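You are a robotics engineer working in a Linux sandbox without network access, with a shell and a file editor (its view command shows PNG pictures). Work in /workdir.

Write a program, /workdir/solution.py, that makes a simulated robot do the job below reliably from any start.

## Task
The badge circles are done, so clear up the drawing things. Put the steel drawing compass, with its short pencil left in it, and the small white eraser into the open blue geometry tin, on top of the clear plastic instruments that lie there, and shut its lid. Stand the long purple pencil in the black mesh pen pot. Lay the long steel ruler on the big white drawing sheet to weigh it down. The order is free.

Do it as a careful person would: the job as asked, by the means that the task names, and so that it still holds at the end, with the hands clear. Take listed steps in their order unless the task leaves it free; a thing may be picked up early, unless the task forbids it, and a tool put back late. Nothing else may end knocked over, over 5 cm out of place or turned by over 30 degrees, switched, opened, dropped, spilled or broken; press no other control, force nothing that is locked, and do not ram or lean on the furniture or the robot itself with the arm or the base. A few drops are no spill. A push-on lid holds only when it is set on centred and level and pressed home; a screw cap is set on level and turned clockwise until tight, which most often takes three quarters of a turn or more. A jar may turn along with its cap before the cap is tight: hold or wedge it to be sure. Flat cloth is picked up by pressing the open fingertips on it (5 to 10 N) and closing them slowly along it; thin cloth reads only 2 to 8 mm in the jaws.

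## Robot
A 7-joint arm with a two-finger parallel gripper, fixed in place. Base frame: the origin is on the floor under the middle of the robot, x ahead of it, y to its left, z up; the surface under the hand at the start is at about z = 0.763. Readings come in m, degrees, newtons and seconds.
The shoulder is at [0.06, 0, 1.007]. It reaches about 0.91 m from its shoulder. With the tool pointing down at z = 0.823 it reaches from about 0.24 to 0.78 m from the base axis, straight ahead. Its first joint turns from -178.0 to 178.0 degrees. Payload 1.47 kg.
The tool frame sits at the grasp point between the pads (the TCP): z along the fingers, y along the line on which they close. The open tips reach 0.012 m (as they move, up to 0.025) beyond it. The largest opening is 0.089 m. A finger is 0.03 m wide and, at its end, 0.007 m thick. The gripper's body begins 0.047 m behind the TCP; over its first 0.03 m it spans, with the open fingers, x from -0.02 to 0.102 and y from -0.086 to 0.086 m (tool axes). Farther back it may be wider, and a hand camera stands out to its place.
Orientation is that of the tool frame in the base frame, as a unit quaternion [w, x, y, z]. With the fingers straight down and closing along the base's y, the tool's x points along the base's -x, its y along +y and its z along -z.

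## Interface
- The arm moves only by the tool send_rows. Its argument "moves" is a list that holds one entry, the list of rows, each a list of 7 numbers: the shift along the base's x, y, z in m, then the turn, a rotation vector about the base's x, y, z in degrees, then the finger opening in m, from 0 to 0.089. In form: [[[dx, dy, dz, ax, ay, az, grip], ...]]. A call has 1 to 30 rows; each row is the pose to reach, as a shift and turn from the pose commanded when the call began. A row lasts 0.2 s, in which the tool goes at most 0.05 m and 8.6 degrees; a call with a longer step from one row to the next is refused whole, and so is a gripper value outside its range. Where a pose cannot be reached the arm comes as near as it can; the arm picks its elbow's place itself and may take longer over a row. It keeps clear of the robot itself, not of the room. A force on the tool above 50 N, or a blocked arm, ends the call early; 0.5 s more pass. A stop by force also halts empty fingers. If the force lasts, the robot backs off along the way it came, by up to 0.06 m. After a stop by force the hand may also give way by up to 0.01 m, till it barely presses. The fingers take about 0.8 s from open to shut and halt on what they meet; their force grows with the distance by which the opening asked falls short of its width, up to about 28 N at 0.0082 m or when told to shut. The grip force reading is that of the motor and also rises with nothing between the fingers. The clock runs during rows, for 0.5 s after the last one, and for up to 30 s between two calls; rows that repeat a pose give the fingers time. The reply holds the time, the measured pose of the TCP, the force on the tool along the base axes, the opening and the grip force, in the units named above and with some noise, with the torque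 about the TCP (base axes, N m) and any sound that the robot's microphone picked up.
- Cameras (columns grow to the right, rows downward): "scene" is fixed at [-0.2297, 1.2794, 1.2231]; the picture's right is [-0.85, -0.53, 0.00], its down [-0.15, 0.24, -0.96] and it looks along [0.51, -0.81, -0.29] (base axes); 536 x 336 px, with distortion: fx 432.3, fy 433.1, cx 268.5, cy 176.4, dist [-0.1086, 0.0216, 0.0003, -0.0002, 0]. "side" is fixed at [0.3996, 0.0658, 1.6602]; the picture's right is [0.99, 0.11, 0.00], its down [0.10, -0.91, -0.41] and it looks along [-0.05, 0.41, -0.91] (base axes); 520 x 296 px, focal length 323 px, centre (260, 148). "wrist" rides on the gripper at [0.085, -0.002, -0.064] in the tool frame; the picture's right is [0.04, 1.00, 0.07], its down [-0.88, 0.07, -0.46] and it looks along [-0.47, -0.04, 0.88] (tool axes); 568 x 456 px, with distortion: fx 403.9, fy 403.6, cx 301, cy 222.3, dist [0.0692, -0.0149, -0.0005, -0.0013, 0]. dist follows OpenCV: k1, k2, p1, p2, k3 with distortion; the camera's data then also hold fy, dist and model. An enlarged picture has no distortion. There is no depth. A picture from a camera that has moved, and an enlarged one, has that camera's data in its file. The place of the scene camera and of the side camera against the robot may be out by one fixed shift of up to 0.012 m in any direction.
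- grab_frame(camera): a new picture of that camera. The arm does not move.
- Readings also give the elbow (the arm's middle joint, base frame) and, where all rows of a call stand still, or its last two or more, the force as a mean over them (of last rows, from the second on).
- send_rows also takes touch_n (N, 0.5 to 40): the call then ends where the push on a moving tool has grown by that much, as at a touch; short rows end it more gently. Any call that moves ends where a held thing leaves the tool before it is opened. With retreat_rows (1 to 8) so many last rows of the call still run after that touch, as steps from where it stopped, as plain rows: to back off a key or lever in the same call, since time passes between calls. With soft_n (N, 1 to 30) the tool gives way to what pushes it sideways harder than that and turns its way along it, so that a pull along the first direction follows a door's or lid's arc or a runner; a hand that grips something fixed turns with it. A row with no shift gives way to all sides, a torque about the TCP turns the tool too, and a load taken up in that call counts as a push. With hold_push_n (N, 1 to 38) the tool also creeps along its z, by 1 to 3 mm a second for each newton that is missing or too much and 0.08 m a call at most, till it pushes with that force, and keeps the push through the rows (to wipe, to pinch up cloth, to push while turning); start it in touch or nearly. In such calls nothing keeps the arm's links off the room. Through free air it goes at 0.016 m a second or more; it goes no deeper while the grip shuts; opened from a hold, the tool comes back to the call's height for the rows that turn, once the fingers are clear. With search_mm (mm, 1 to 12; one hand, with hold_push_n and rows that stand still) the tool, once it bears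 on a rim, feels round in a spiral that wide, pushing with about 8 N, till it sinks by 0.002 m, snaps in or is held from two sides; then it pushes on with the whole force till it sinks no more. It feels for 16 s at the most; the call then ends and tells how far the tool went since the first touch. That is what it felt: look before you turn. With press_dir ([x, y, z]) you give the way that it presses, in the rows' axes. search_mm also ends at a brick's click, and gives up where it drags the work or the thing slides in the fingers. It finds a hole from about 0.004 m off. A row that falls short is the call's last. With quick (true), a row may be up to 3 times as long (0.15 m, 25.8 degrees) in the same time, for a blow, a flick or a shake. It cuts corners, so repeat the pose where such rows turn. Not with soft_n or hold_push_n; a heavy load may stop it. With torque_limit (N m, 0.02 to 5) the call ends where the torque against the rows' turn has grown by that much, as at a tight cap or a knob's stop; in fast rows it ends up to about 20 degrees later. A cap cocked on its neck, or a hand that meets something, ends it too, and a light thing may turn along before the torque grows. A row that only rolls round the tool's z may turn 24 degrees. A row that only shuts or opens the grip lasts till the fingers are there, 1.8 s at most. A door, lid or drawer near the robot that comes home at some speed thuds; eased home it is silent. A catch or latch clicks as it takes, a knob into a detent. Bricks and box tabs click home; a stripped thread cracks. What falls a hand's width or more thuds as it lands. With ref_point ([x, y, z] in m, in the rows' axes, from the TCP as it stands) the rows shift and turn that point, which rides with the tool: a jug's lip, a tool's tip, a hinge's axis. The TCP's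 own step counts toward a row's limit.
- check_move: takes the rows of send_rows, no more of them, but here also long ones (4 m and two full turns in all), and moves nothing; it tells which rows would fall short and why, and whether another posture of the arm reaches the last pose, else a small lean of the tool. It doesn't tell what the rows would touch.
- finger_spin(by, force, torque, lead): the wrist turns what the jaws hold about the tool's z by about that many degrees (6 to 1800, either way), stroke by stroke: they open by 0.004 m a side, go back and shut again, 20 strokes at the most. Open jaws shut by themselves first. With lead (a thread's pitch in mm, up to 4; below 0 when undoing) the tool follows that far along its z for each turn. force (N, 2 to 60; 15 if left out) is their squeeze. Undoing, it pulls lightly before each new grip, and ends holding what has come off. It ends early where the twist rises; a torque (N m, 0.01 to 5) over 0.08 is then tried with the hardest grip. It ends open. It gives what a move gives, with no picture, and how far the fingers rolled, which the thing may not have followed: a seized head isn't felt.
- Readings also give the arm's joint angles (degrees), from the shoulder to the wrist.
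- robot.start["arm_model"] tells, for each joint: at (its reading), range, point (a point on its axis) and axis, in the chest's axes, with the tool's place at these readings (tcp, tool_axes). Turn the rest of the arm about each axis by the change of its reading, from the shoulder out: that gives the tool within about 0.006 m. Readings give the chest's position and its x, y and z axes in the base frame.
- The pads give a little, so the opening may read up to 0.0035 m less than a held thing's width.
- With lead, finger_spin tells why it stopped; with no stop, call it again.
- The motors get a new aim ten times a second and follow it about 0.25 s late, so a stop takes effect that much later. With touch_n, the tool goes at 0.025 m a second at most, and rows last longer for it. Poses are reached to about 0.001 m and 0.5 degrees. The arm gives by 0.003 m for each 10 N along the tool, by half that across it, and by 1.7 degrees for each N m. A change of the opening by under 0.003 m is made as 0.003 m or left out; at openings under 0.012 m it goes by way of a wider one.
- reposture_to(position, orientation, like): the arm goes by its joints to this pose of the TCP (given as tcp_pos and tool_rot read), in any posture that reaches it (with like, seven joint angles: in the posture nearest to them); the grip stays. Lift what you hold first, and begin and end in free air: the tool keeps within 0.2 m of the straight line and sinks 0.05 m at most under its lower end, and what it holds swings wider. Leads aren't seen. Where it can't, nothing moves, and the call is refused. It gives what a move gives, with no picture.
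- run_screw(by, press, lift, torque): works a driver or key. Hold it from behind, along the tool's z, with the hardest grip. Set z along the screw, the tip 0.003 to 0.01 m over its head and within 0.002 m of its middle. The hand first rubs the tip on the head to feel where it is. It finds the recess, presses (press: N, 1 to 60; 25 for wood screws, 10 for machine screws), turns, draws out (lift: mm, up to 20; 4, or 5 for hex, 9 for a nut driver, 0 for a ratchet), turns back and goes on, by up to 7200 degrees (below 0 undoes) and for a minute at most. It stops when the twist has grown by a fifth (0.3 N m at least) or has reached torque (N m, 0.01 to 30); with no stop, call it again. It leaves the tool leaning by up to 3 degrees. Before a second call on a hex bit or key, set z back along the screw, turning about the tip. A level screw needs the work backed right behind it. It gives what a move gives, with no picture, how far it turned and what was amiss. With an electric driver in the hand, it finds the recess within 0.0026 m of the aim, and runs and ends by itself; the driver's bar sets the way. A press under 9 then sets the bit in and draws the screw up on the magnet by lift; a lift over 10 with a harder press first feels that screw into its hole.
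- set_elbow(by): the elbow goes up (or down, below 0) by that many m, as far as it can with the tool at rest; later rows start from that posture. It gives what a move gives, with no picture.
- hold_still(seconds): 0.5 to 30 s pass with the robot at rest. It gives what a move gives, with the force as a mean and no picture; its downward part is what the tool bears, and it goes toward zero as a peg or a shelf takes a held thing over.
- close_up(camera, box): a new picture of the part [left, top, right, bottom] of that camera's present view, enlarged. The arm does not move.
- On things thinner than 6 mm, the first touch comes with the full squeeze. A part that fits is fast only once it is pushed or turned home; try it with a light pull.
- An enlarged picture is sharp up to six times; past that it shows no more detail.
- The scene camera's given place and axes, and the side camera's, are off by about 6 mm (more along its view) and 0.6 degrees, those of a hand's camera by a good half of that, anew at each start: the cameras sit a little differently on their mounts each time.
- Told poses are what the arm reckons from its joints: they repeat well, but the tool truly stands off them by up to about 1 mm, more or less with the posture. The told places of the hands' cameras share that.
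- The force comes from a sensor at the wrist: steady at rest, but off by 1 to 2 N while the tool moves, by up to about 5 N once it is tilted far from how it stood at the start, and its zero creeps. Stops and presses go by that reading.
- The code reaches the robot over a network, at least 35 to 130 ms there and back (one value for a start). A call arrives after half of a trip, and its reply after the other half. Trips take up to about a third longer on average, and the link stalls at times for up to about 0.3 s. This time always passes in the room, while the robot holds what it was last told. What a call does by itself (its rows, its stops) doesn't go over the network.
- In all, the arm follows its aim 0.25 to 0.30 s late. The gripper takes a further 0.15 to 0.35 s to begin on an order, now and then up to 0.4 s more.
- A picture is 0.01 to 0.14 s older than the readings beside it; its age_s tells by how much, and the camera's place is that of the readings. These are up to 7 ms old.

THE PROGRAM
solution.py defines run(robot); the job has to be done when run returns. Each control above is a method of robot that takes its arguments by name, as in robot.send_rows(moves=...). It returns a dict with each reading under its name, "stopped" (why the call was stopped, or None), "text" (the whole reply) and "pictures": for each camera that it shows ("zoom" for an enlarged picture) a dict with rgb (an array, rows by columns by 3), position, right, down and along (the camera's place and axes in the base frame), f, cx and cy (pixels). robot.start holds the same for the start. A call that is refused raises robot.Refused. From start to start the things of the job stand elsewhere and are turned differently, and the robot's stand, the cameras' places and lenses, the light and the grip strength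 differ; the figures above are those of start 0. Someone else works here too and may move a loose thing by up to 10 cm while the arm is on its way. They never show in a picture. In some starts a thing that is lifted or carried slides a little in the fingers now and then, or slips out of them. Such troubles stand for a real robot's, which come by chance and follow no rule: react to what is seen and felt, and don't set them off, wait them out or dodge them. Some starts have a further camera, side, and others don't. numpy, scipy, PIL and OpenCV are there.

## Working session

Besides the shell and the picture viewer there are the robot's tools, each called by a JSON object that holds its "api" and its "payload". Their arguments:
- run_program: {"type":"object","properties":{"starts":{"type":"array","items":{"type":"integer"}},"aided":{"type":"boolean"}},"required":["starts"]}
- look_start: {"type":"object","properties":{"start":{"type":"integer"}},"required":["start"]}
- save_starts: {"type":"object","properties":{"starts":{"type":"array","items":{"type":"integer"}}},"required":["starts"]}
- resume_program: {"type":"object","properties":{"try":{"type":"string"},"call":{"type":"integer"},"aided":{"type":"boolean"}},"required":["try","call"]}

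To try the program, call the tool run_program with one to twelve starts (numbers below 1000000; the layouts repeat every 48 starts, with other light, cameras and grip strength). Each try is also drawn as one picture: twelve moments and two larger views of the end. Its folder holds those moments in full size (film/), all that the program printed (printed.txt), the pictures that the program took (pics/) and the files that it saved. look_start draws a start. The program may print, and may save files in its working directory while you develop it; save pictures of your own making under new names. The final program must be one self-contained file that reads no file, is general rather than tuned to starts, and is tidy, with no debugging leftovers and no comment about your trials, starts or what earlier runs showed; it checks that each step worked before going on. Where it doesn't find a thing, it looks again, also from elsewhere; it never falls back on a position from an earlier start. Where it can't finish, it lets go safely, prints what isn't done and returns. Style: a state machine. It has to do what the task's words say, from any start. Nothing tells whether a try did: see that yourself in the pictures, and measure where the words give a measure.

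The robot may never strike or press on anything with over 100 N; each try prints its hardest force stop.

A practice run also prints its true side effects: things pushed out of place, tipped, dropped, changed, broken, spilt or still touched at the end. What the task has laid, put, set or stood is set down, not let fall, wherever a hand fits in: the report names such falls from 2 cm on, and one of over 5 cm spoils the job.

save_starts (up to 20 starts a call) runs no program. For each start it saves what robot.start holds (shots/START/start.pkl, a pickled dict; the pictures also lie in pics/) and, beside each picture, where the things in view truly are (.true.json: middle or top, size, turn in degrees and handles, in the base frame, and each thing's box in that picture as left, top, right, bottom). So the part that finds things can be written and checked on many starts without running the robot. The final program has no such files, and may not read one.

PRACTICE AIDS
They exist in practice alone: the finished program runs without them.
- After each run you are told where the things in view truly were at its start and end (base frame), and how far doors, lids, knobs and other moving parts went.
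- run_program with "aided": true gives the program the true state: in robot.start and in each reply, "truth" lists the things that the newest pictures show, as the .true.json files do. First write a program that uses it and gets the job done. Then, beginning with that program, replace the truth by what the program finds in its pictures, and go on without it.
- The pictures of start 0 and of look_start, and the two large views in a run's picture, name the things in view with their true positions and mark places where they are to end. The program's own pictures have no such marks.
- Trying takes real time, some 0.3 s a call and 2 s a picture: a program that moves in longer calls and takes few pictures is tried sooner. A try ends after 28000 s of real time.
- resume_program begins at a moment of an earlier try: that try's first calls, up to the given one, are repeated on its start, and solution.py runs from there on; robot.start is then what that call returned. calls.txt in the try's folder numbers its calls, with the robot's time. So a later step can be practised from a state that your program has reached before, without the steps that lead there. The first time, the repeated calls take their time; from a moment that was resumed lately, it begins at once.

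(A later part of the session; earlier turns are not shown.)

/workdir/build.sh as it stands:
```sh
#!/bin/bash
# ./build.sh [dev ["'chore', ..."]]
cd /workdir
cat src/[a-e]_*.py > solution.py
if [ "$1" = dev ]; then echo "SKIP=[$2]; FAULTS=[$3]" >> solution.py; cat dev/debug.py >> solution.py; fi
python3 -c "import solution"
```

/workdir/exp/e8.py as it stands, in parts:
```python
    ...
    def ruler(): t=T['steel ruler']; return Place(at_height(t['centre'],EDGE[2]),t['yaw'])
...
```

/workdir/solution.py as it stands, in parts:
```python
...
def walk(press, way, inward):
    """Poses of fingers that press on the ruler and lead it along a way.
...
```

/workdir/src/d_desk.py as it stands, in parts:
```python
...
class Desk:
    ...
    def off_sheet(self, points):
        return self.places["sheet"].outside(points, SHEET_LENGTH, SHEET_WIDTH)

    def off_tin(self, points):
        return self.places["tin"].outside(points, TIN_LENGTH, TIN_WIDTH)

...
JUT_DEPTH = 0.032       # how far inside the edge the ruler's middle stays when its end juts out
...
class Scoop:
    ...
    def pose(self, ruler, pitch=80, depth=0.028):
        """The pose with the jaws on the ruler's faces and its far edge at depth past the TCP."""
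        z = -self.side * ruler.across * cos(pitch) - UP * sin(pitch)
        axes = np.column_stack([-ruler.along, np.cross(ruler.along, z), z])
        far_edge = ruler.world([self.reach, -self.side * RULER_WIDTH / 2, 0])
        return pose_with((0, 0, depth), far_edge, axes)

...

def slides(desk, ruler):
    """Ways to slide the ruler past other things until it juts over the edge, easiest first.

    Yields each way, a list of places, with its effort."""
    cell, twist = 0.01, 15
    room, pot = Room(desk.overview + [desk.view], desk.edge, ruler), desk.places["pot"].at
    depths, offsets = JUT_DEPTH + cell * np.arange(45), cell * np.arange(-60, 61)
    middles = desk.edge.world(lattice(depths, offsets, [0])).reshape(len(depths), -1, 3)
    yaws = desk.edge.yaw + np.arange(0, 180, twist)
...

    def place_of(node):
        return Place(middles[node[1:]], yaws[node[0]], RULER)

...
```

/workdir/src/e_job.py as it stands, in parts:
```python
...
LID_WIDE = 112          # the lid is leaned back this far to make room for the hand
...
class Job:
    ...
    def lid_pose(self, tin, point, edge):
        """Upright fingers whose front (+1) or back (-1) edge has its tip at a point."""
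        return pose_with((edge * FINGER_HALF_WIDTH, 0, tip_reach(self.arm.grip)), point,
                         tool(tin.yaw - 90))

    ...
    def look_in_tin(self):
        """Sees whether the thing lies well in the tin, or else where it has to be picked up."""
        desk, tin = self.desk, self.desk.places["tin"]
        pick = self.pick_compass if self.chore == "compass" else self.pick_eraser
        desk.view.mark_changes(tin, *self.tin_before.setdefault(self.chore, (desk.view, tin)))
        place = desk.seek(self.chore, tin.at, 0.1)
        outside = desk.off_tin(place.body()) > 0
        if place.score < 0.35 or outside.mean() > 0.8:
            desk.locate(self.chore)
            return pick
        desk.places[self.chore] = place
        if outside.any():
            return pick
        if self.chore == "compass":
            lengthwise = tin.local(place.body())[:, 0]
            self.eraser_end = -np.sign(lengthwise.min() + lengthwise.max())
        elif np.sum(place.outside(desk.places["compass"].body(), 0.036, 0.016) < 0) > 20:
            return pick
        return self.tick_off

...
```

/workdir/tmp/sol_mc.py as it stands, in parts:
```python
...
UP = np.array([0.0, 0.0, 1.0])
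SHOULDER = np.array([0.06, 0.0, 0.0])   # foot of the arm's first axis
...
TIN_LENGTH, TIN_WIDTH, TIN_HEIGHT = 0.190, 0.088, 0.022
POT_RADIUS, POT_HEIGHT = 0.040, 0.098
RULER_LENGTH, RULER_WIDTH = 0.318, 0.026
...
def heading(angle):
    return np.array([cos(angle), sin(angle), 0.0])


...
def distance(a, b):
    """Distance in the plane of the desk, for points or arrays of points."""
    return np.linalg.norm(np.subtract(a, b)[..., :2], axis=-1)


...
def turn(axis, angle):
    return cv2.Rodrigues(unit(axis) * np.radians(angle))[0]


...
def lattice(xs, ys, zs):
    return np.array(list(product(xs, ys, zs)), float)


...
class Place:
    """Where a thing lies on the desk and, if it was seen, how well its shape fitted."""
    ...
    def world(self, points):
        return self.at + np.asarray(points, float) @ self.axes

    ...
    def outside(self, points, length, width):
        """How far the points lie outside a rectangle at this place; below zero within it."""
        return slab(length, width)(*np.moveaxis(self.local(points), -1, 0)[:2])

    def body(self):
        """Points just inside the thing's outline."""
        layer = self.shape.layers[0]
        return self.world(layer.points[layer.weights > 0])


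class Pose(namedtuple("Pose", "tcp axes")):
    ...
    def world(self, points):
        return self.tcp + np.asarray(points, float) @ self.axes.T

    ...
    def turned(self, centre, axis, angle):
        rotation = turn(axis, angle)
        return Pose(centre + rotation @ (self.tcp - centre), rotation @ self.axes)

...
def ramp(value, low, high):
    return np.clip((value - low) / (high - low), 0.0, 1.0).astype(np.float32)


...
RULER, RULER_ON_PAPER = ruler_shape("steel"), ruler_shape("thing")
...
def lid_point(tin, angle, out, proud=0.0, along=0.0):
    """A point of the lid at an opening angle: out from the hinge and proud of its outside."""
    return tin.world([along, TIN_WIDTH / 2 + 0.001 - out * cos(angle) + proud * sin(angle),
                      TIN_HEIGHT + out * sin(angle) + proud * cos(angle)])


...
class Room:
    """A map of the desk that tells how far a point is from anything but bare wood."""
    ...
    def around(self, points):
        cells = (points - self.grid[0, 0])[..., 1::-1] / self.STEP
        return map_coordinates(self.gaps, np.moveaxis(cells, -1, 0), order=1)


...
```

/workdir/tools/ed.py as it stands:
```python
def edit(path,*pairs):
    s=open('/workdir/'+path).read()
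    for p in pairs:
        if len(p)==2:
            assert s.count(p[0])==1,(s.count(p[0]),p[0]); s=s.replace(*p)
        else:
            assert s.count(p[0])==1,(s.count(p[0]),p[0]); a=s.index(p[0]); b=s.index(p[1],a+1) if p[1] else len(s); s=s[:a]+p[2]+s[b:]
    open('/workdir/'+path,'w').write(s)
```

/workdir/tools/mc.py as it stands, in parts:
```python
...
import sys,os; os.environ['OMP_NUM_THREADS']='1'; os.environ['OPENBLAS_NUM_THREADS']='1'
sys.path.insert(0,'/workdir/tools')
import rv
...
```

```bash
cd /workdir; ./build.sh; awk 'length>100{print FILENAME":"FNR": "length": "$0}' src/*.py; python3 -m pyflakes solution.py 2>&1 | head; python3 - <<'EOF'
import ast,re,collections
s=open('/workdir/solution.py').read(); t=ast.parse(s)
names=set()
for n in ast.walk(t):
    if isinstance(n,(ast.FunctionDef,ast.ClassDef)): names.add(n.name)
    elif isinstance(n,ast.Name) and isinstance(n.ctx,ast.Store): names.add(n.id)
    elif isinstance(n,ast.Attribute) and isinstance(n.ctx,ast.Store): names.add(n.attr)
    elif isinstance(n,ast.alias): names.add(n.asname or n.name)
    elif isinstance(n,ast.arg): names.add(n.arg)
print([n for n in names if len(re.findall(r'\b'+n+r'\b',s))<2])
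print(sorted([(n.end_lineno-n.lineno+1,n.name) for n in ast.walk(t) if isinstance(n,ast.FunctionDef)])[-10:])
EOF
wc solution.py
```

```text
src/c_arm.py:15: 101:     """A route through the poses that leads round the first axis and keeps the wrist off its stop."""
src/c_arm.py:115: 101:         """If the upper arm is twisted or the elbow has sunk, goes to the pose in a plain posture."""
src/d_desk.py:233: 101:         self.ruler = ruler = Place(ruler.at, ruler.yaw + 180 * (ruler.along @ edge.along > 0), RULER)
src/d_desk.py:318: 101:     """As much of a way as needs no new look, given that the ruler may make only half of its turn."""
src/e_job.py:36: 103:         self.tin_before = {}    # for a chore: a view of the tin without its thing, and the tin's place
src/e_job.py:175: 102:             start, end = (self.lid_pose(tin, lid_point(tin, angle, TIN_WIDTH, proud) - UP * 0.015, -1)
src/e_job.py:407: 101:         askance = pose.turned(pose.tcp, ruler.across, np.copysign(25, pose.axes[:, 0] @ ruler.along))
python3.13: No module named pyflakes
[]
[(21, 'shut_lid'), (22, 'slide_ruler'), (24, 'match_grain'), (24, 'survey'), (25, 'calibrate'), (25, 'stand_pencil'), (26, 'lay_ruler'), (29, 'lay_in_tin'), (38, '_colour_cues'), (42, 'slides')]
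 1552  8150 72886 solution.py
```

```bash
cd /workdir; cat > /tmp/e1.py <<'EOF'
import sys; sys.path.insert(0,'/workdir/tools')
from ed import edit
edit('src/c_arm.py',
("A route through the poses that leads round the first axis and keeps the wrist off its stop.", "A route through the poses, round the first axis and with the wrist off its stop."),
("If the upper arm is twisted or the elbow has sunk, goes to the pose in a plain posture.", "If the arm is twisted or its elbow has sunk, goes to the pose in a plain posture."))
edit('src/d_desk.py',
("        self.ruler = ruler = Place(ruler.at, ruler.yaw + 180 * (ruler.along @ edge.along > 0), RULER)\n",
 "        outward = ruler.yaw + 180 * (ruler.along @ edge.along > 0)\n        self.ruler = ruler = Place(ruler.at, outward, RULER)\n"),
("As much of a way as needs no new look, given that the ruler may make only half of its turn.", "As much of a way as needs no new look, even if the ruler makes only half of its turn."),
("def slides(desk, ruler):", "    def place_of(node):", '''def slide_tolls(desk, ruler, middles, yaws):
    """How unwelcome the ruler is at each yaw and middle: near things, or awkward for the hand."""
    room, pot = Room(desk.overview + [desk.view], desk.edge, ruler), desk.places["pot"].at
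    spine = np.linspace(-0.5, 0.5, 31) * (RULER_LENGTH - 0.012)
    spines = np.array([middles[..., None, :] + np.outer(spine, heading(yaw)) for yaw in yaws])
    gaps = np.minimum(room.around(spines), desk.off_sheet(spines)).min(axis=3) - RULER_WIDTH / 2
    rams = np.minimum(distance(spines, pot) - POT_RADIUS, desk.off_tin(spines)).min(axis=3) < 0.01
    awkward = np.abs(distance(middles, SHOULDER) - 0.46) > 0.24
    return (1 + 10 * ramp(gaps, 0.02, 0.004) + 200 * ramp(gaps, 0.004, -0.012) + 1000 * rams
            + 50 * ramp(distance(middles, pot), 0.14, 0.08) + 200 * awkward)


def slides(desk, ruler):
    """Ways to slide the ruler past other things until it juts over the edge, easiest first.

    Yields each way, a list of places, with its effort."""
    cell, twist = 0.01, 15
    depths, offsets = JUT_DEPTH + cell * np.arange(45), cell * np.arange(-60, 61)
    middles = desk.edge.world(lattice(depths, offsets, [0])).reshape(len(depths), -1, 3)
    yaws = desk.edge.yaw + np.arange(0, 180, twist)
    toll = slide_tolls(desk, ruler, middles, yaws)
    turning_toll = 20 * ramp(distance(middles, desk.places["pot"].at), 0.19, 0.14)

'''))
edit('src/e_job.py',
("# for a chore: a view of the tin without its thing, and the tin's place", "# for each chore: a view of the tin before it, and the tin's place"),
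("            start, end = (self.lid_pose(tin, lid_point(tin, angle, TIN_WIDTH, proud) - UP * 0.015, -1)\n                          for angle, proud in ((self.desk.lid, -0.028), (LID_WIDE, -0.007)))\n",
 "            rims = (lid_point(tin, self.desk.lid, TIN_WIDTH, -0.028),\n                    lid_point(tin, LID_WIDE, TIN_WIDTH, -0.007))\n            start, end = (self.lid_pose(tin, rim - UP * 0.015, -1) for rim in rims)\n"),
("        askance = pose.turned(pose.tcp, ruler.across, np.copysign(25, pose.axes[:, 0] @ ruler.along))\n",
 "        lean = np.copysign(25, pose.axes[:, 0] @ ruler.along)\n        askance = pose.turned(pose.tcp, ruler.across, lean)\n"),
("        elif np.sum(place.outside(desk.places[\"compass\"].body(), 0.036, 0.016) < 0) > 20:\n            return pick\n",
 "        elif \"compass\" in self.done:\n            covered = place.outside(desk.places[\"compass\"].body(), 0.036, 0.016) < 0\n            if np.count_nonzero(covered) > 20:\n                return pick\n"))
EOF
python3 /tmp/e1.py && ./build.sh dev; awk 'length>100{print FILENAME":"FNR": "length": "$0}' src/*.py; echo ok
```

```text
ok
```

{"api": "run_program", "payload": {"starts": [306,307,308,309,310,311,312,313,314,315,316,317], "aided": true}}

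```text
start 306: the program ran to its end; ended at 451 s after 260 calls; force stops 0; side effects: none; picture: runs/052_start306/film.png
truly, at the start (base frame, m): drawing compass middle [0.628, 0.428, 0.76], turned -64.0 degrees; geometry tin inside top [0.582, 0.252, 0.757], turned 93.0 degrees; eraser middle [0.809, 0.265, 0.761], turned -22.0 degrees; geometry tin lid middle [0.521, 0.249, 0.822], turned to 107.8 degrees (shut 0.0, open 115.0); long pencil middle [0.464, 0.375, 0.758], turned 41.0 degrees; pen pot top [0.283, 0.523, 0.759], turned 130.0 degrees; steel ruler middle [0.433, 0.173, 0.755], turned 122.0 degrees; drawing sheet middle [0.487, 0.641, 0.755], its own corners [[0.312, 0.692, 0.755], [0.496, 0.459, 0.755], [0.661, 0.589, 0.755], [0.477, 0.822, 0.755]], 100% lying open; pen pot middle [0.283, 0.523, 0.804], turned 130.0 degrees; compass head middle [0.588, 0.435, 0.76], turned to 11.8 degrees (shut 0.0, open 48.0); set square middle [0.58, 0.305, 0.758], turned 93.0 degrees; geometry tin middle [0.582, 0.252, 0.766], turned 93.0 degrees; compass needle leg middle [0.625, 0.45, 0.758], turned to 23.6 degrees (shut 6.0, open 90.0)
truly, at the end (base frame, m): drawing compass middle [0.593, 0.235, 0.764], turned 22.0 degrees; geometry tin inside top [0.583, 0.253, 0.757], turned 93.0 degrees; eraser middle [0.58, 0.315, 0.764], turned 3.0 degrees; geometry tin lid middle [0.586, 0.253, 0.778], turned to -0.0 degrees (shut 0.0, open 115.0); long pencil middle [0.276, 0.534, 0.826], turned -43.0 degrees; pen pot top [0.283, 0.523, 0.759], turned 130.0 degrees; steel ruler middle [0.497, 0.646, 0.756], turned 102.0 degrees; drawing sheet middle [0.487, 0.641, 0.755], its own corners [[0.313, 0.692, 0.755], [0.498, 0.46, 0.755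], [0.662, 0.59, 0.755], [0.477, 0.823, 0.755]], 100% lying open; pen pot middle [0.283, 0.523, 0.804], turned 130.0 degrees
truly, parts that move: geometry tin lid turns from 0 (shut) to 115 (open) degrees: 107.8 at the start, -0 to 107.9 on the way, -0 at the end; compass head turns from 0 (shut) to 48 (open) degrees: 11.8 at the start, 11.8 to 11.8 on the way, 11.8 at the end; compass needle leg turns from 6 (shut) to 90 (open) degrees: 23.6 at the start, 23.6 to 23.6 on the way, 23.6 at the end; compass clamp nut turns from 0 (shut) to 180 (open) degrees: 0 at the start, 0 to 0 on the way, 0 at the end; silver safety pin point turns from 0 (shut) to 28 (open) degrees: 0 at the start, 0 to 0 on the way, 0 at the end
[172 slide_ruler] ruler: the ruler is no longer where it was

start 307: the program ran to its end; ended at 430 s after 243 calls; force stops 0; side effects: none; picture: runs/052_start307/film.png
truly, at the start (base frame, m): drawing compass middle [0.567, 0.472, 0.762], turned -46.0 degrees; geometry tin inside top [0.526, 0.259, 0.758], turned 139.0 degrees; eraser middle [0.767, 0.332, 0.762], turned 115.0 degrees; geometry tin lid middle [0.492, 0.22, 0.826], turned to 96.6 degrees (shut 0.0, open 115.0); long pencil middle [0.359, 0.42, 0.76], turned -58.0 degrees; pen pot top [0.257, 0.528, 0.76], turned 29.0 degrees; steel ruler middle [0.208, 0.43, 0.757], turned 145.0 degrees; drawing sheet middle [0.42, 0.673, 0.757], its own corners [[0.242, 0.712, 0.757], [0.443, 0.493, 0.757], [0.598, 0.635, 0.757], [0.397, 0.854, 0.757]], 100% lying open; geometry tin middle [0.526, 0.259, 0.767], turned 139.0 degrees; protractor middle [0.555, 0.234, 0.759], turned 141.0 degrees; set square middle [0.486, 0.294, 0.759], turned 139.0 degrees
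truly, at the end (base frame, m): drawing compass middle [0.514, 0.269, 0.765], turned -113.0 degrees; geometry tin inside top [0.526, 0.26, 0.758], turned 139.0 degrees; eraser middle [0.576, 0.219, 0.766], turned 50.0 degrees; geometry tin lid middle [0.528, 0.262, 0.779], turned to -0.0 degrees (shut 0.0, open 115.0); long pencil middle [0.245, 0.536, 0.83], turned 138.0 degrees; pen pot top [0.257, 0.528, 0.76], turned 29.0 degrees; steel ruler middle [0.422, 0.688, 0.757], turned 159.0 degrees; drawing sheet middle [0.419, 0.673, 0.757], its own corners [[0.242, 0.714, 0.757], [0.44, 0.492, 0.757], [0.597, 0.632, 0.757], [0.399, 0.854, 0.757]], 100% lying open; pen pot middle [0.257, 0.528, 0.805], turned 29.0 degrees
truly, parts that move: geometry tin lid turns from 0 (shut) to 115 (open) degrees: 96.6 at the start, -0 to 110.2 on the way, -0 at the end; right table drawer slides from 0 (shut) to 300 (open) mm: 0 at the start, 0 to 0 on the way, 0 at the end; compass head turns from 0 (shut) to 48 (open) degrees: 11.8 at the start, 11.8 to 11.8 on the way, 11.8 at the end; compass needle leg turns from 6 (shut) to 90 (open) degrees: 23.6 at the start, 23.6 to 23.6 on the way, 23.6 at the end; compass clamp nut turns from 0 (shut) to 180 (open) degrees: 0 at the start, 0 to 0 on the way, 0 at the end; stapler arm turns from 0 (shut) to 6 (open) degrees: -0 at the start, -0 to -0 on the way, -0 at the end; left table drawer slides from 0 (shut) to 300 (open) mm: 0 at the start, 0 to 0 on the way, 0 at the end

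start 308: the program ran to its end; ended at 437 s after 243 calls; force stops 0; side effects: none; picture: runs/052_start308/film.png
truly, at the start (base frame, m): drawing compass middle [0.58, 0.4, 0.76], turned -62.0 degrees; geometry tin inside top [0.531, 0.182, 0.757], turned 137.0 degrees; eraser middle [0.777, 0.293, 0.761], turned 173.0 degrees; geometry tin lid middle [0.495, 0.144, 0.824], turned to 97.1 degrees (shut 0.0, open 115.0); long pencil middle [0.423, 0.338, 0.758], turned 26.0 degrees; pen pot top [0.227, 0.397, 0.759], turned -42.0 degrees; steel ruler middle [0.415, 0.151, 0.755], turned 143.0 degrees; drawing sheet middle [0.435, 0.608, 0.755], its own corners [[0.259, 0.653, 0.755], [0.453, 0.427, 0.755], [0.612, 0.564, 0.755], [0.418, 0.79, 0.755]], 100% lying open; pen pot middle [0.227, 0.397, 0.804], turned -42.0 degrees; compass head middle [0.541, 0.406, 0.76], turned to 11.8 degrees (shut 0.0, open 48.0); set square middle [0.493, 0.218, 0.757], turned 137.0 degrees; compass needle leg middle [0.577, 0.421, 0.758], turned to 23.6 degrees (shut 6.0, open 90.0); short pencil middle [0.597, 0.394, 0.76], turned 13.0 degrees; geometry tin middle [0.531, 0.182, 0.766], turned 137.0 degrees; compass clamp nut middle [0.615, 0.389, 0.761], turned to 0.0 degrees (shut 0.0, open 180.0); protractor middle [0.56, 0.155, 0.757], turned 139.0 degrees
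truly, at the end (base frame, m): drawing compass middle [0.518, 0.194, 0.763], turned -115.0 degrees; geometry tin inside top [0.532, 0.182, 0.757], turned 137.0 degrees; eraser middle [0.579, 0.14, 0.764], turned -133.0 degrees; geometry tin lid middle [0.534, 0.184, 0.777], turned to -0.0 degrees (shut 0.0, open 115.0); long pencil middle [0.218, 0.405, 0.826], turned -41.0 degrees; pen pot top [0.227, 0.397, 0.759], turned -42.0 degrees; steel ruler middle [0.44, 0.622, 0.756], turned 159.0 degrees; drawing sheet middle [0.435, 0.606, 0.755], its own corners [[0.258, 0.651, 0.755], [0.451, 0.425, 0.755], [0.611, 0.561, 0.755], [0.418, 0.788, 0.755]], 100% lying open; paper offcut middle [0.21, 0.785, 0.755], its own corners [[0.171, 0.789, 0.755], [0.24, 0.76, 0.755], [0.25, 0.782, 0.755], [0.181, 0.811, 0.755]], 100% lying open; pen pot middle [0.227, 0.397, 0.804], turned -42.0 degrees; paper offcut middle [0.291, 0.838, 0.755], its own corners [[0.279, 0.869, 0.755], [0.272, 0.811, 0.755], [0.302, 0.807, 0.755], [0.31, 0.864, 0.755]], 100% lying open
truly, parts that move: geometry tin lid turns from 0 (shut) to 115 (open) degrees: 97.1 at the start, -0 to 109.9 on the way, -0 at the end; compass head turns from 0 (shut) to 48 (open) degrees: 11.8 at the start, 11.8 to 11.8 on the way, 11.8 at the end; compass needle leg turns from 6 (shut) to 90 (open) degrees: 23.6 at the start, 23.6 to 23.6 on the way, 23.6 at the end; compass clamp nut turns from 0 (shut) to 180 (open) degrees: 0 at the start, 0 to 0 on the way, 0 at the end; glue stick knob turns from 0 (shut) to 180 (open) degrees: -0 at the start, -0 to -0 on the way, -0 at the end; stapler arm turns from 0 (shut) to 6 (open) degrees: -0 at the start, -0 to -0 on the way, -0 at the end

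start 309: the program ran to its end; ended at 462 s after 285 calls; force stops 0; side effects: none; picture: runs/052_start309/film.png
truly, at the start (base frame, m): drawing compass middle [0.53, 0.429, 0.759], turned -63.0 degrees; geometry tin inside top [0.492, 0.199, 0.755], turned 154.0 degrees; eraser middle [0.634, 0.322, 0.759], turned 176.0 degrees; geometry tin lid middle [0.463, 0.14, 0.819], turned to 113.8 degrees (shut 0.0, open 115.0); long pencil middle [0.335, 0.329, 0.757], turned -102.0 degrees; pen pot top [0.063, 0.554, 0.757], turned 85.0 degrees; steel ruler middle [0.233, 0.254, 0.754], turned -47.0 degrees; drawing sheet middle [0.367, 0.61, 0.754], its own corners [[0.189, 0.646, 0.754], [0.393, 0.43, 0.754], [0.545, 0.575, 0.754], [0.341, 0.79, 0.754]], 100% lying open; geometry tin middle [0.492, 0.199, 0.764], turned 154.0 degrees; set square middle [0.445, 0.223, 0.756], turned 154.0 degrees; protractor middle [0.527, 0.182, 0.756], turned 156.0 degrees; compass head middle [0.491, 0.436, 0.759], turned to 11.8 degrees (shut 0.0, open 48.0); short pencil middle [0.547, 0.423, 0.759], turned 12.0 degrees; compass clamp nut middle [0.565, 0.419, 0.759], turned to 0.0 degrees (shut 0.0, open 180.0); compass needle leg middle [0.527, 0.451, 0.757], turned to 23.6 degrees (shut 6.0, open 90.0); large paper disc middle [0.749, 0.139, 0.754], its own corners [[0.709, 0.139, 0.754], [0.749, 0.1, 0.754], [0.788, 0.139, 0.754], [0.749, 0.18, 0.754]], 100% lying open
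truly, at the end (base frame, m): geometry tin inside top [0.494, 0.2, 0.755], turned 154.0 degrees; eraser middle [0.551, 0.173, 0.763], turned -116.0 degrees; geometry tin lid middle [0.495, 0.203, 0.776], turned to -0.0 degrees (shut 0.0, open 115.0); long pencil middle [0.05, 0.558, 0.827], turned 160.0 degrees; pen pot top [0.063, 0.554, 0.757], turned 85.0 degrees; steel ruler middle [0.382, 0.614, 0.754], turned -73.0 degrees; drawing sheet middle [0.367, 0.61, 0.754], its own corners [[0.189, 0.646, 0.754], [0.394, 0.431, 0.754], [0.546, 0.575, 0.754], [0.341, 0.79, 0.754]], 100% lying open; pen pot middle [0.063, 0.554, 0.802], turned 85.0 degrees
truly, parts that move: geometry tin lid turns from 0 (shut) to 115 (open) degrees: 113.8 at the start, -0 to 113.8 on the way, -0 at the end; compass head turns from 0 (shut) to 48 (open) degrees: 11.8 at the start, 11.8 to 11.8 on the way, 11.8 at the end; compass clamp nut turns from 0 (shut) to 180 (open) degrees: 0 at the start, 0 to 0 on the way, 0 at the end; compass needle leg turns from 6 (shut) to 90 (open) degrees: 23.6 at the start, 23.6 to 23.6 on the way, 23.6 at the end; glue stick knob turns from 0 (shut) to 180 (open) degrees: -0 at the start, -0 to -0 on the way, -0 at the end
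[188 slide_ruler] ruler: the ruler is no longer where it was

start 310: the program ran to its end; ended at 412 s after 220 calls; force stops 0; side effects: none; picture: runs/052_start310/film.png
truly, at the start (base frame, m): drawing compass middle [0.519, 0.507, 0.757], turned -58.0 degrees; geometry tin inside top [0.55, 0.222, 0.753], turned 126.0 degrees; eraser middle [0.729, 0.37, 0.757], turned 46.0 degrees; geometry tin lid middle [0.499, 0.186, 0.818], turned to 109.7 degrees (shut 0.0, open 115.0); long pencil middle [0.337, 0.398, 0.755], turned -98.0 degrees; pen pot top [0.029, 0.539, 0.755], turned 47.0 degrees; steel ruler middle [0.268, 0.311, 0.752], turned -38.0 degrees; drawing sheet middle [0.356, 0.691, 0.752], its own corners [[0.175, 0.709, 0.752], [0.399, 0.514, 0.752], [0.537, 0.673, 0.752], [0.312, 0.867, 0.752]], 100% lying open; pen pot middle [0.029, 0.539, 0.8], turned 47.0 degrees; left table drawer middle [0.246, 0.545, 0.657], slid to 0.0 (shut 0.0, open 0.3)
truly, at the end (base frame, m): drawing compass middle [0.539, 0.235, 0.76], turned -126.0 degrees; geometry tin inside top [0.551, 0.223, 0.753], turned 126.0 degrees; eraser middle [0.589, 0.174, 0.761], turned 37.0 degrees; geometry tin lid middle [0.553, 0.225, 0.774], turned to -0.0 degrees (shut 0.0, open 115.0); long pencil middle [0.005, 0.545, 0.832], turned 164.0 degrees; pen pot top [0.029, 0.539, 0.755], turned 47.0 degrees; steel ruler middle [0.367, 0.695, 0.752], turned -67.0 degrees; drawing sheet middle [0.356, 0.691, 0.752], its own corners [[0.175, 0.709, 0.752], [0.399, 0.514, 0.752], [0.537, 0.673, 0.752], [0.312, 0.867, 0.758]], 100% lying open; pen pot middle [0.029, 0.539, 0.8], turned 47.0 degrees
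truly, parts that move: geometry tin lid turns from 0 (shut) to 115 (open) degrees: 109.7 at the start, -0 to 109.7 on the way, -0 at the end; left table drawer slides from 0 (shut) to 300 (open) mm: 0 at the start, 0 to 0 on the way, 0 at the end; compass head turns from 0 (shut) to 48 (open) degrees: 11.8 at the start, 11.8 to 11.8 on the way, 11.8 at the end; compass needle leg turns from 6 (shut) to 90 (open) degrees: 23.6 at the start, 23.6 to 23.6 on the way, 23.6 at the end; compass clamp nut turns from 0 (shut) to 180 (open) degrees: 0 at the start, 0 to 0 on the way, 0 at the end; stapler arm turns from 0 (shut) to 6 (open) degrees: -0 at the start, -0 to -0 on the way, -0 at the end

start 311: the program ran to its end; ended at 418 s after 228 calls; force stops 0; side effects: none; picture: runs/052_start311/film.png
truly, at the start (base frame, m): drawing compass middle [0.656, 0.408, 0.768], turned -68.0 degrees; geometry tin inside top [0.532, 0.207, 0.764], turned 107.0 degrees; eraser middle [0.764, 0.188, 0.769], turned 71.0 degrees; geometry tin lid middle [0.469, 0.187, 0.828], turned to 114.4 degrees (shut 0.0, open 115.0); long pencil middle [0.428, 0.32, 0.766], turned -111.0 degrees; pen pot top [0.351, 0.479, 0.767], turned -37.0 degrees; steel ruler middle [0.333, 0.263, 0.763], turned -55.0 degrees; drawing sheet middle [0.527, 0.596, 0.763], its own corners [[0.353, 0.648, 0.763], [0.536, 0.414, 0.763], [0.701, 0.543, 0.763], [0.518, 0.777, 0.763]], 100% lying open; geometry tin middle [0.532, 0.207, 0.774], turned 107.0 degrees; set square middle [0.516, 0.258, 0.765], turned 107.0 degrees; protractor middle [0.544, 0.17, 0.765], turned 109.0 degrees; pen pot middle [0.351, 0.479, 0.812], turned -37.0 degrees
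truly, at the end (base frame, m): drawing compass middle [0.545, 0.194, 0.771], turned 35.0 degrees; geometry tin inside top [0.532, 0.207, 0.764], turned 107.0 degrees; eraser middle [0.516, 0.269, 0.772], turned 18.0 degrees; geometry tin lid middle [0.535, 0.208, 0.785], turned to -0.0 degrees (shut 0.0, open 115.0); long pencil middle [0.337, 0.499, 0.843], turned 129.0 degrees; pen pot top [0.35, 0.48, 0.767], turned -36.0 degrees; steel ruler middle [0.541, 0.597, 0.763], turned -79.0 degrees; drawing sheet middle [0.527, 0.596, 0.763], its own corners [[0.354, 0.65, 0.763], [0.534, 0.414, 0.763], [0.701, 0.542, 0.763], [0.52, 0.777, 0.763]], 100% lying open; pen pot middle [0.35, 0.48, 0.812], turned -36.0 degrees; set square middle [0.517, 0.258, 0.765], turned 107.0 degrees
truly, parts that move: geometry tin lid turns from 0 (shut) to 115 (open) degrees: 114.4 at the start, -0 to 114.4 on the way, -0 at the end; left table drawer slides from 0 (shut) to 300 (open) mm: 0 at the start, 0 to 0 on the way, 0 at the end; compass head turns from 0 (shut) to 48 (open) degrees: 11.8 at the start, 11.8 to 11.8 on the way, 11.8 at the end; compass needle leg turns from 6 (shut) to 90 (open) degrees: 23.6 at the start, 23.6 to 23.6 on the way, 23.6 at the end; compass clamp nut turns from 0 (shut) to 180 (open) degrees: 0 at the start, 0 to 0 on the way, 0 at the end; right table drawer slides from 0 (shut) to 300 (open) mm: 0 at the start, 0 to 0 on the way, 0 at the end

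start 312: the program ran to its end; ended at 422 s after 223 calls; force stops 0; side effects: none; picture: runs/052_start312/film.png
truly, at the start (base frame, m): drawing compass middle [0.51, 0.492, 0.764], turned -28.0 degrees; geometry tin inside top [0.468, 0.174, 0.76], turned 81.0 degrees; eraser middle [0.603, 0.293, 0.764], turned 0.0 degrees; geometry tin lid middle [0.415, 0.182, 0.828], turned to 97.6 degrees (shut 0.0, open 115.0); long pencil middle [0.343, 0.341, 0.762], turned -28.0 degrees; pen pot top [-0.014, 0.648, 0.762], turned 50.0 degrees; steel ruler middle [0.078, 0.485, 0.759], turned -35.0 degrees; drawing sheet middle [0.342, 0.687, 0.759], its own corners [[0.162, 0.714, 0.759], [0.377, 0.509, 0.759], [0.522, 0.66, 0.759], [0.307, 0.865, 0.759]], 100% lying open; pen pot middle [-0.014, 0.648, 0.807], turned 50.0 degrees; left table drawer middle [0.226, 0.547, 0.664], slid to 0.0 (shut 0.0, open 0.3); compass head middle [0.474, 0.474, 0.764], turned to 11.8 degrees (shut 0.0, open 48.0)
truly, at the end (base frame, m): geometry tin inside top [0.468, 0.173, 0.76], turned 81.0 degrees; eraser middle [0.481, 0.236, 0.768], turned -9.0 degrees; geometry tin lid middle [0.472, 0.173, 0.781], turned to -0.0 degrees (shut 0.0, open 115.0); long pencil middle [-0.026, 0.649, 0.829], turned -11.0 degrees; pen pot top [-0.014, 0.648, 0.762], turned 50.0 degrees; steel ruler middle [0.326, 0.626, 0.759], turned -76.0 degrees; drawing sheet middle [0.341, 0.687, 0.759], its own corners [[0.161, 0.715, 0.759], [0.375, 0.508, 0.759], [0.521, 0.66, 0.759], [0.307, 0.866, 0.759]], 100% lying open; pen pot middle [-0.014, 0.648, 0.807], turned 50.0 degrees; paper offcut middle [0.101, 0.841, 0.759], its own corners [[0.061, 0.84, 0.759],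 [0.133, 0.818, 0.759], [0.14, 0.841, 0.759], [0.068, 0.863, 0.759]], 100% lying open; paper offcut middle [0.176, 0.901, 0.759], its own corners [[0.161, 0.931, 0.759], [0.159, 0.873, 0.759], [0.19, 0.872, 0.759], [0.192, 0.929, 0.759]], 100% lying open; left table drawer middle [0.226, 0.547, 0.664], slid to 0.0 (shut 0.0, open 0.3)
truly, parts that move: geometry tin lid turns from 0 (shut) to 115 (open) degrees: 97.6 at the start, -0 to 110.1 on the way, -0 at the end; left table drawer slides from 0 (shut) to 300 (open) mm: 0 at the start, 0 to 0 on the way, 0 at the end; compass head turns from 0 (shut) to 48 (open) degrees: 11.8 at the start, 11.8 to 11.8 on the way, 11.8 at the end; right table drawer slides from 0 (shut) to 300 (open) mm: 0 at the start, 0 to 0 on the way, 0 at the end; compass needle leg turns from 6 (shut) to 90 (open) degrees: 23.6 at the start, 23.6 to 23.6 on the way, 23.6 at the end; compass clamp nut turns from 0 (shut) to 180 (open) degrees: 0 at the start, 0 to 0 on the way, 0 at the end
[202 lay_ruler] ruler: the arm was stopped in row 17: the held thing left the tool; the commanded pose is now the measured one

start 313: the program ran to its end; ended at 427 s after 242 calls; force stops 0; side effects: none; picture: runs/052_start313/film.png
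truly, at the start (base frame, m): drawing compass middle [0.591, 0.425, 0.773], turned -30.0 degrees; geometry tin inside top [0.519, 0.257, 0.769], turned 119.0 degrees; eraser middle [0.771, 0.265, 0.773], turned 97.0 degrees; geometry tin lid middle [0.467, 0.228, 0.835], turned to 105.3 degrees (shut 0.0, open 115.0); long pencil middle [0.381, 0.342, 0.771], turned 58.0 degrees; pen pot top [0.19, 0.526, 0.771], turned 91.0 degrees; steel ruler middle [0.232, 0.362, 0.768], turned 129.0 degrees; drawing sheet middle [0.445, 0.632, 0.768], its own corners [[0.268, 0.675, 0.768], [0.464, 0.451, 0.768], [0.622, 0.59, 0.768], [0.426, 0.813, 0.768]], 100% lying open; pen pot middle [0.19, 0.526, 0.816], turned 91.0 degrees; set square middle [0.494, 0.303, 0.77], turned 119.0 degrees; geometry tin middle [0.519, 0.257, 0.778], turned 119.0 degrees; compass head middle [0.554, 0.409, 0.773], turned to 11.8 degrees (shut 0.0, open 48.0); protractor middle [0.538, 0.223, 0.77], turned 121.0 degrees; compass needle leg middle [0.577, 0.441, 0.771], turned to 23.6 degrees (shut 6.0, open 90.0); short pencil middle [0.609, 0.429, 0.773], turned 45.0 degrees; left table drawer middle [0.317, 0.503, 0.673], slid to 0.0 (shut 0.0, open 0.3)
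truly, at the end (base frame, m): drawing compass middle [0.536, 0.246, 0.776], turned 47.0 degrees; geometry tin inside top [0.52, 0.257, 0.769], turned 119.0 degrees; eraser middle [0.492, 0.313, 0.777], turned -151.0 degrees; geometry tin lid middle [0.522, 0.259, 0.79], turned to -0.0 degrees (shut 0.0, open 115.0); long pencil middle [0.179, 0.531, 0.838], turned -29.0 degrees; pen pot top [0.19, 0.526, 0.771], turned 91.0 degrees; steel ruler middle [0.458, 0.635, 0.768], turned 106.0 degrees; drawing sheet middle [0.444, 0.632, 0.768], its own corners [[0.268, 0.676, 0.768], [0.462, 0.451, 0.768], [0.621, 0.589, 0.768], [0.426, 0.813, 0.768]], 100% lying open; pen pot middle [0.19, 0.526, 0.816], turned 91.0 degrees; set square middle [0.494, 0.304, 0.77], turned 119.0 degrees
truly, parts that move: geometry tin lid turns from 0 (shut) to 115 (open) degrees: 105.3 at the start, -0 to 110 on the way, -0 at the end; compass head turns from 0 (shut) to 48 (open) degrees: 11.8 at the start, 11.8 to 11.8 on the way, 11.8 at the end; compass needle leg turns from 6 (shut) to 90 (open) degrees: 23.6 at the start, 23.6 to 23.6 on the way, 23.6 at the end; left table drawer slides from 0 (shut) to 300 (open) mm: 0 at the start, 0 to 0 on the way, 0 at the end; right table drawer slides from 0 (shut) to 300 (open) mm: 0 at the start, 0 to 0 on the way, 0 at the end; compass clamp nut turns from 0 (shut) to 180 (open) degrees: 0 at the start, 0 to 0 on the way, 0 at the end
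[36 make_room] compass: the tin is no longer where it was

start 314: the program ran to its end; ended at 631 s after 389 calls; force stops 0; side effects: none; picture: runs/052_start314/film.png
truly, at the start (base frame, m): drawing compass middle [0.597, 0.419, 0.763], turned -27.0 degrees; geometry tin inside top [0.479, 0.159, 0.76], turned 143.0 degrees; eraser middle [0.745, 0.262, 0.764], turned 95.0 degrees; geometry tin lid middle [0.45, 0.121, 0.828], turned to 91.0 degrees (shut 0.0, open 115.0); long pencil middle [0.365, 0.339, 0.761], turned 11.0 degrees; pen pot top [0.128, 0.577, 0.762], turned -49.0 degrees; steel ruler middle [0.158, 0.373, 0.758], turned 139.0 degrees; drawing sheet middle [0.438, 0.617, 0.758], its own corners [[0.261, 0.656, 0.758], [0.461, 0.436, 0.758], [0.616, 0.578, 0.758], [0.416, 0.797, 0.758]], 100% lying open; set square middle [0.437, 0.191, 0.76], turned 143.0 degrees; geometry tin middle [0.479, 0.159, 0.769], turned 143.0 degrees; compass head middle [0.561, 0.401, 0.763], turned to 11.8 degrees (shut 0.0, open 48.0); protractor middle [0.51, 0.135, 0.76], turned 145.0 degrees; compass needle leg middle [0.582, 0.434, 0.761], turned to 23.6 degrees (shut 6.0, open 90.0); short pencil middle [0.614, 0.424, 0.763], turned 49.0 degrees; compass clamp nut middle [0.631, 0.431, 0.763], turned to 0.0 degrees (shut 0.0, open 180.0); left table drawer middle [0.313, 0.485, 0.663], slid to 0.0 (shut 0.0, open 0.3)
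truly, at the end (base frame, m): drawing compass middle [0.466, 0.166, 0.766], turned -109.0 degrees; geometry tin inside top [0.48, 0.159, 0.76], turned 143.0 degrees; eraser middle [0.532, 0.121, 0.767], turned 53.0 degrees; geometry tin lid middle [0.481, 0.161, 0.78], turned to -0.0 degrees (shut 0.0, open 115.0); long pencil middle [0.116, 0.581, 0.829], turned -22.0 degrees; pen pot top [0.128, 0.577, 0.762], turned -49.0 degrees; steel ruler middle [0.447, 0.62, 0.758], turned 106.0 degrees; drawing sheet middle [0.435, 0.616, 0.758], its own corners [[0.257, 0.654, 0.758], [0.46, 0.436, 0.758], [0.614, 0.579, 0.758], [0.411, 0.797, 0.758]], 100% lying open; pen pot middle [0.128, 0.577, 0.807], turned -49.0 degrees
truly, parts that move: geometry tin lid turns from 0 (shut) to 115 (open) degrees: 91 at the start, -0 to 110.8 on the way, -0 at the end; compass head turns from 0 (shut) to 48 (open) degrees: 11.8 at the start, 11.8 to 11.8 on the way, 11.8 at the end; compass needle leg turns from 6 (shut) to 90 (open) degrees: 23.6 at the start, 23.6 to 23.6 on the way, 23.6 at the end; compass clamp nut turns from 0 (shut) to 180 (open) degrees: 0 at the start, 0 to 0 on the way, 0 at the end; left table drawer slides from 0 (shut) to 300 (open) mm: 0 at the start, 0 to 0 on the way, 0 at the end; right table drawer slides from 0 (shut) to 300 (open) mm: 0 at the start, 0 to 0 on the way, 0 at the end; glue stick knob turns from 0 (shut) to 180 (open) degrees: -0 at the start, -0 to -0 on the way, -0 at the end; stapler arm turns from 0 (shut) to 6 (open) degrees: -0 at the start, -0 to -0 on the way, -0 at the end
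[218 lay_ruler] ruler: the arm was stopped in row 13: the held thing left the tool; the commanded pose is now the measured one

start 315: the program ran to its end; ended at 602 s after 340 calls; force stops 0; side effects: none; picture: runs/052_start315/film.png
truly, at the start (base frame, m): drawing compass middle [0.456, 0.475, 0.772], turned -45.0 degrees; geometry tin inside top [0.465, 0.194, 0.768], turned 104.0 degrees; eraser middle [0.608, 0.264, 0.773], turned -172.0 degrees; geometry tin lid middle [0.42, 0.183, 0.837], turned to 89.8 degrees (shut 0.0, open 115.0); long pencil middle [0.313, 0.366, 0.77], turned -178.0 degrees; pen pot top [0.166, 0.477, 0.771], turned -87.0 degrees; steel ruler middle [0.217, 0.28, 0.767], turned -37.0 degrees; drawing sheet middle [0.281, 0.658, 0.767], its own corners [[0.1, 0.675, 0.767], [0.326, 0.482, 0.767], [0.462, 0.642, 0.767], [0.236, 0.835, 0.767]], 100% lying open; protractor middle [0.474, 0.156, 0.769], turned 106.0 degrees; geometry tin middle [0.465, 0.194, 0.778], turned 104.0 degrees; set square middle [0.452, 0.245, 0.769], turned 104.0 degrees
truly, at the end (base frame, m): drawing compass middle [0.479, 0.18, 0.775], turned 32.0 degrees; geometry tin inside top [0.465, 0.194, 0.768], turned 104.0 degrees; eraser middle [0.452, 0.256, 0.776], turned -166.0 degrees; geometry tin lid middle [0.468, 0.195, 0.789], turned to -0.0 degrees (shut 0.0, open 115.0); long pencil middle [0.153, 0.483, 0.84], turned 149.0 degrees; pen pot top [0.166, 0.477, 0.771], turned -87.0 degrees; steel ruler middle [0.295, 0.664, 0.767], turned -67.0 degrees; drawing sheet middle [0.281, 0.659, 0.767], its own corners [[0.1, 0.676, 0.767], [0.326, 0.483, 0.771], [0.463, 0.642, 0.767], [0.237, 0.835, 0.767]], 100%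 lying open; pen pot middle [0.166, 0.477, 0.816], turned -87.0 degrees
truly, parts that move: geometry tin lid turns from 0 (shut) to 115 (open) degrees: 89.8 at the start, -0 to 109.9 on the way, -0 at the end; compass head turns from 0 (shut) to 48 (open) degrees: 11.8 at the start, 11.8 to 11.8 on the way, 11.8 at the end; compass needle leg turns from 6 (shut) to 90 (open) degrees: 23.6 at the start, 23.6 to 23.6 on the way, 23.6 at the end; compass clamp nut turns from 0 (shut) to 180 (open) degrees: 0 at the start, 0 to 0 on the way, 0 at the end
[197 look_at_sheet] ruler: a pose is out of reach
[202 look_at_sheet] ruler: a pose is out of reach

start 316: the program ran to its end; ended at 408 s after 235 calls; force stops 0; side effects: none; picture: runs/052_start316/film.png
truly, at the start (base frame, m): drawing compass middle [0.449, 0.536, 0.763], turned -42.0 degrees; geometry tin inside top [0.391, 0.318, 0.759], turned 128.0 degrees; eraser middle [0.496, 0.377, 0.763], turned 165.0 degrees; geometry tin lid middle [0.347, 0.285, 0.826], turned to 100.0 degrees (shut 0.0, open 115.0); long pencil middle [0.275, 0.437, 0.761], turned 43.0 degrees; pen pot top [0.089, 0.61, 0.761], turned 61.0 degrees; steel ruler middle [0.128, 0.373, 0.758], turned -37.0 degrees; drawing sheet middle [0.267, 0.694, 0.757], its own corners [[0.086, 0.707, 0.757], [0.315, 0.519, 0.757], [0.448, 0.681, 0.757], [0.219, 0.869, 0.757]], 100% lying open; pen pot middle [0.089, 0.61, 0.806], turned 61.0 degrees; paper offcut middle [0.015, 0.83, 0.757], its own corners [[-0.024, 0.826, 0.757], [0.049, 0.81, 0.757], [0.054, 0.833, 0.757], [-0.019, 0.85, 0.757]], 100% lying open
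truly, at the end (base frame, m): drawing compass middle [0.408, 0.31, 0.766], turned 56.0 degrees; geometry tin inside top [0.391, 0.319, 0.759], turned 127.0 degrees; eraser middle [0.355, 0.37, 0.766], turned -143.0 degrees; geometry tin lid middle [0.393, 0.32, 0.78], turned to -0.0 degrees (shut 0.0, open 115.0); long pencil middle [0.079, 0.618, 0.828], turned -26.0 degrees; pen pot top [0.089, 0.61, 0.761], turned 61.0 degrees; steel ruler middle [0.281, 0.699, 0.758], turned -65.0 degrees; drawing sheet middle [0.265, 0.693, 0.757], its own corners [[0.084, 0.708, 0.757], [0.312, 0.518, 0.757], [0.447, 0.679, 0.757], [0.218, 0.869, 0.757]], 100% lying open; pen pot middle [0.089, 0.61, 0.806], turned 61.0 degrees
truly, parts that move: geometry tin lid turns from 0 (shut) to 115 (open) degrees: 100 at the start, -0 to 110.6 on the way, -0 at the end; compass head turns from 0 (shut) to 48 (open) degrees: 11.8 at the start, 11.8 to 11.8 on the way, 11.8 at the end; compass needle leg turns from 6 (shut) to 90 (open) degrees: 23.6 at the start, 23.6 to 23.6 on the way, 23.6 at the end; compass clamp nut turns from 0 (shut) to 180 (open) degrees: 0 at the start, 0 to 0 on the way, 0 at the end

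start 317: the program ran to its end; ended at 411 s after 239 calls; force stops 0; side effects: none; picture: runs/052_start317/film.png
truly, at the start (base frame, m): drawing compass middle [0.528, 0.419, 0.766], turned -54.0 degrees; geometry tin inside top [0.537, 0.142, 0.762], turned 121.0 degrees; eraser middle [0.641, 0.176, 0.767], turned -103.0 degrees; geometry tin lid middle [0.491, 0.114, 0.83], turned to 97.6 degrees (shut 0.0, open 115.0); long pencil middle [0.355, 0.36, 0.764], turned 78.0 degrees; pen pot top [0.113, 0.642, 0.765], turned 56.0 degrees; steel ruler middle [0.151, 0.348, 0.761], turned 134.0 degrees; drawing sheet middle [0.391, 0.611, 0.761], its own corners [[0.215, 0.659, 0.761], [0.404, 0.43, 0.761], [0.566, 0.564, 0.761], [0.377, 0.793, 0.761]], 100% lying open; pen pot middle [0.113, 0.642, 0.81], turned 56.0 degrees
truly, at the end (base frame, m): drawing compass middle [0.527, 0.157, 0.769], turned -131.0 degrees; geometry tin inside top [0.537, 0.142, 0.762], turned 121.0 degrees; eraser middle [0.572, 0.089, 0.77], turned -149.0 degrees; geometry tin lid middle [0.54, 0.143, 0.783], turned to -0.0 degrees (shut 0.0, open 115.0); long pencil middle [0.103, 0.651, 0.832], turned -28.0 degrees; pen pot top [0.113, 0.642, 0.765], turned 56.0 degrees; steel ruler middle [0.406, 0.611, 0.761], turned 102.0 degrees; drawing sheet middle [0.391, 0.611, 0.761], its own corners [[0.215, 0.658, 0.761], [0.404, 0.429, 0.761], [0.566, 0.563, 0.761], [0.377, 0.792, 0.761]], 100% lying open; pen pot middle [0.113, 0.642, 0.81], turned 56.0 degrees
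truly, parts that move: geometry tin lid turns from 0 (shut) to 115 (open) degrees: 97.6 at the start, -0 to 110.1 on the way, -0 at the end; compass head turns from 0 (shut) to 48 (open) degrees: 11.8 at the start, 11.8 to 11.8 on the way, 11.8 at the end; compass needle leg turns from 6 (shut) to 90 (open) degrees: 23.6 at the start, 23.6 to 23.6 on the way, 23.6 at the end; compass clamp nut turns from 0 (shut) to 180 (open) degrees: 0 at the start, 0 to 0 on the way, 0 at the end
```

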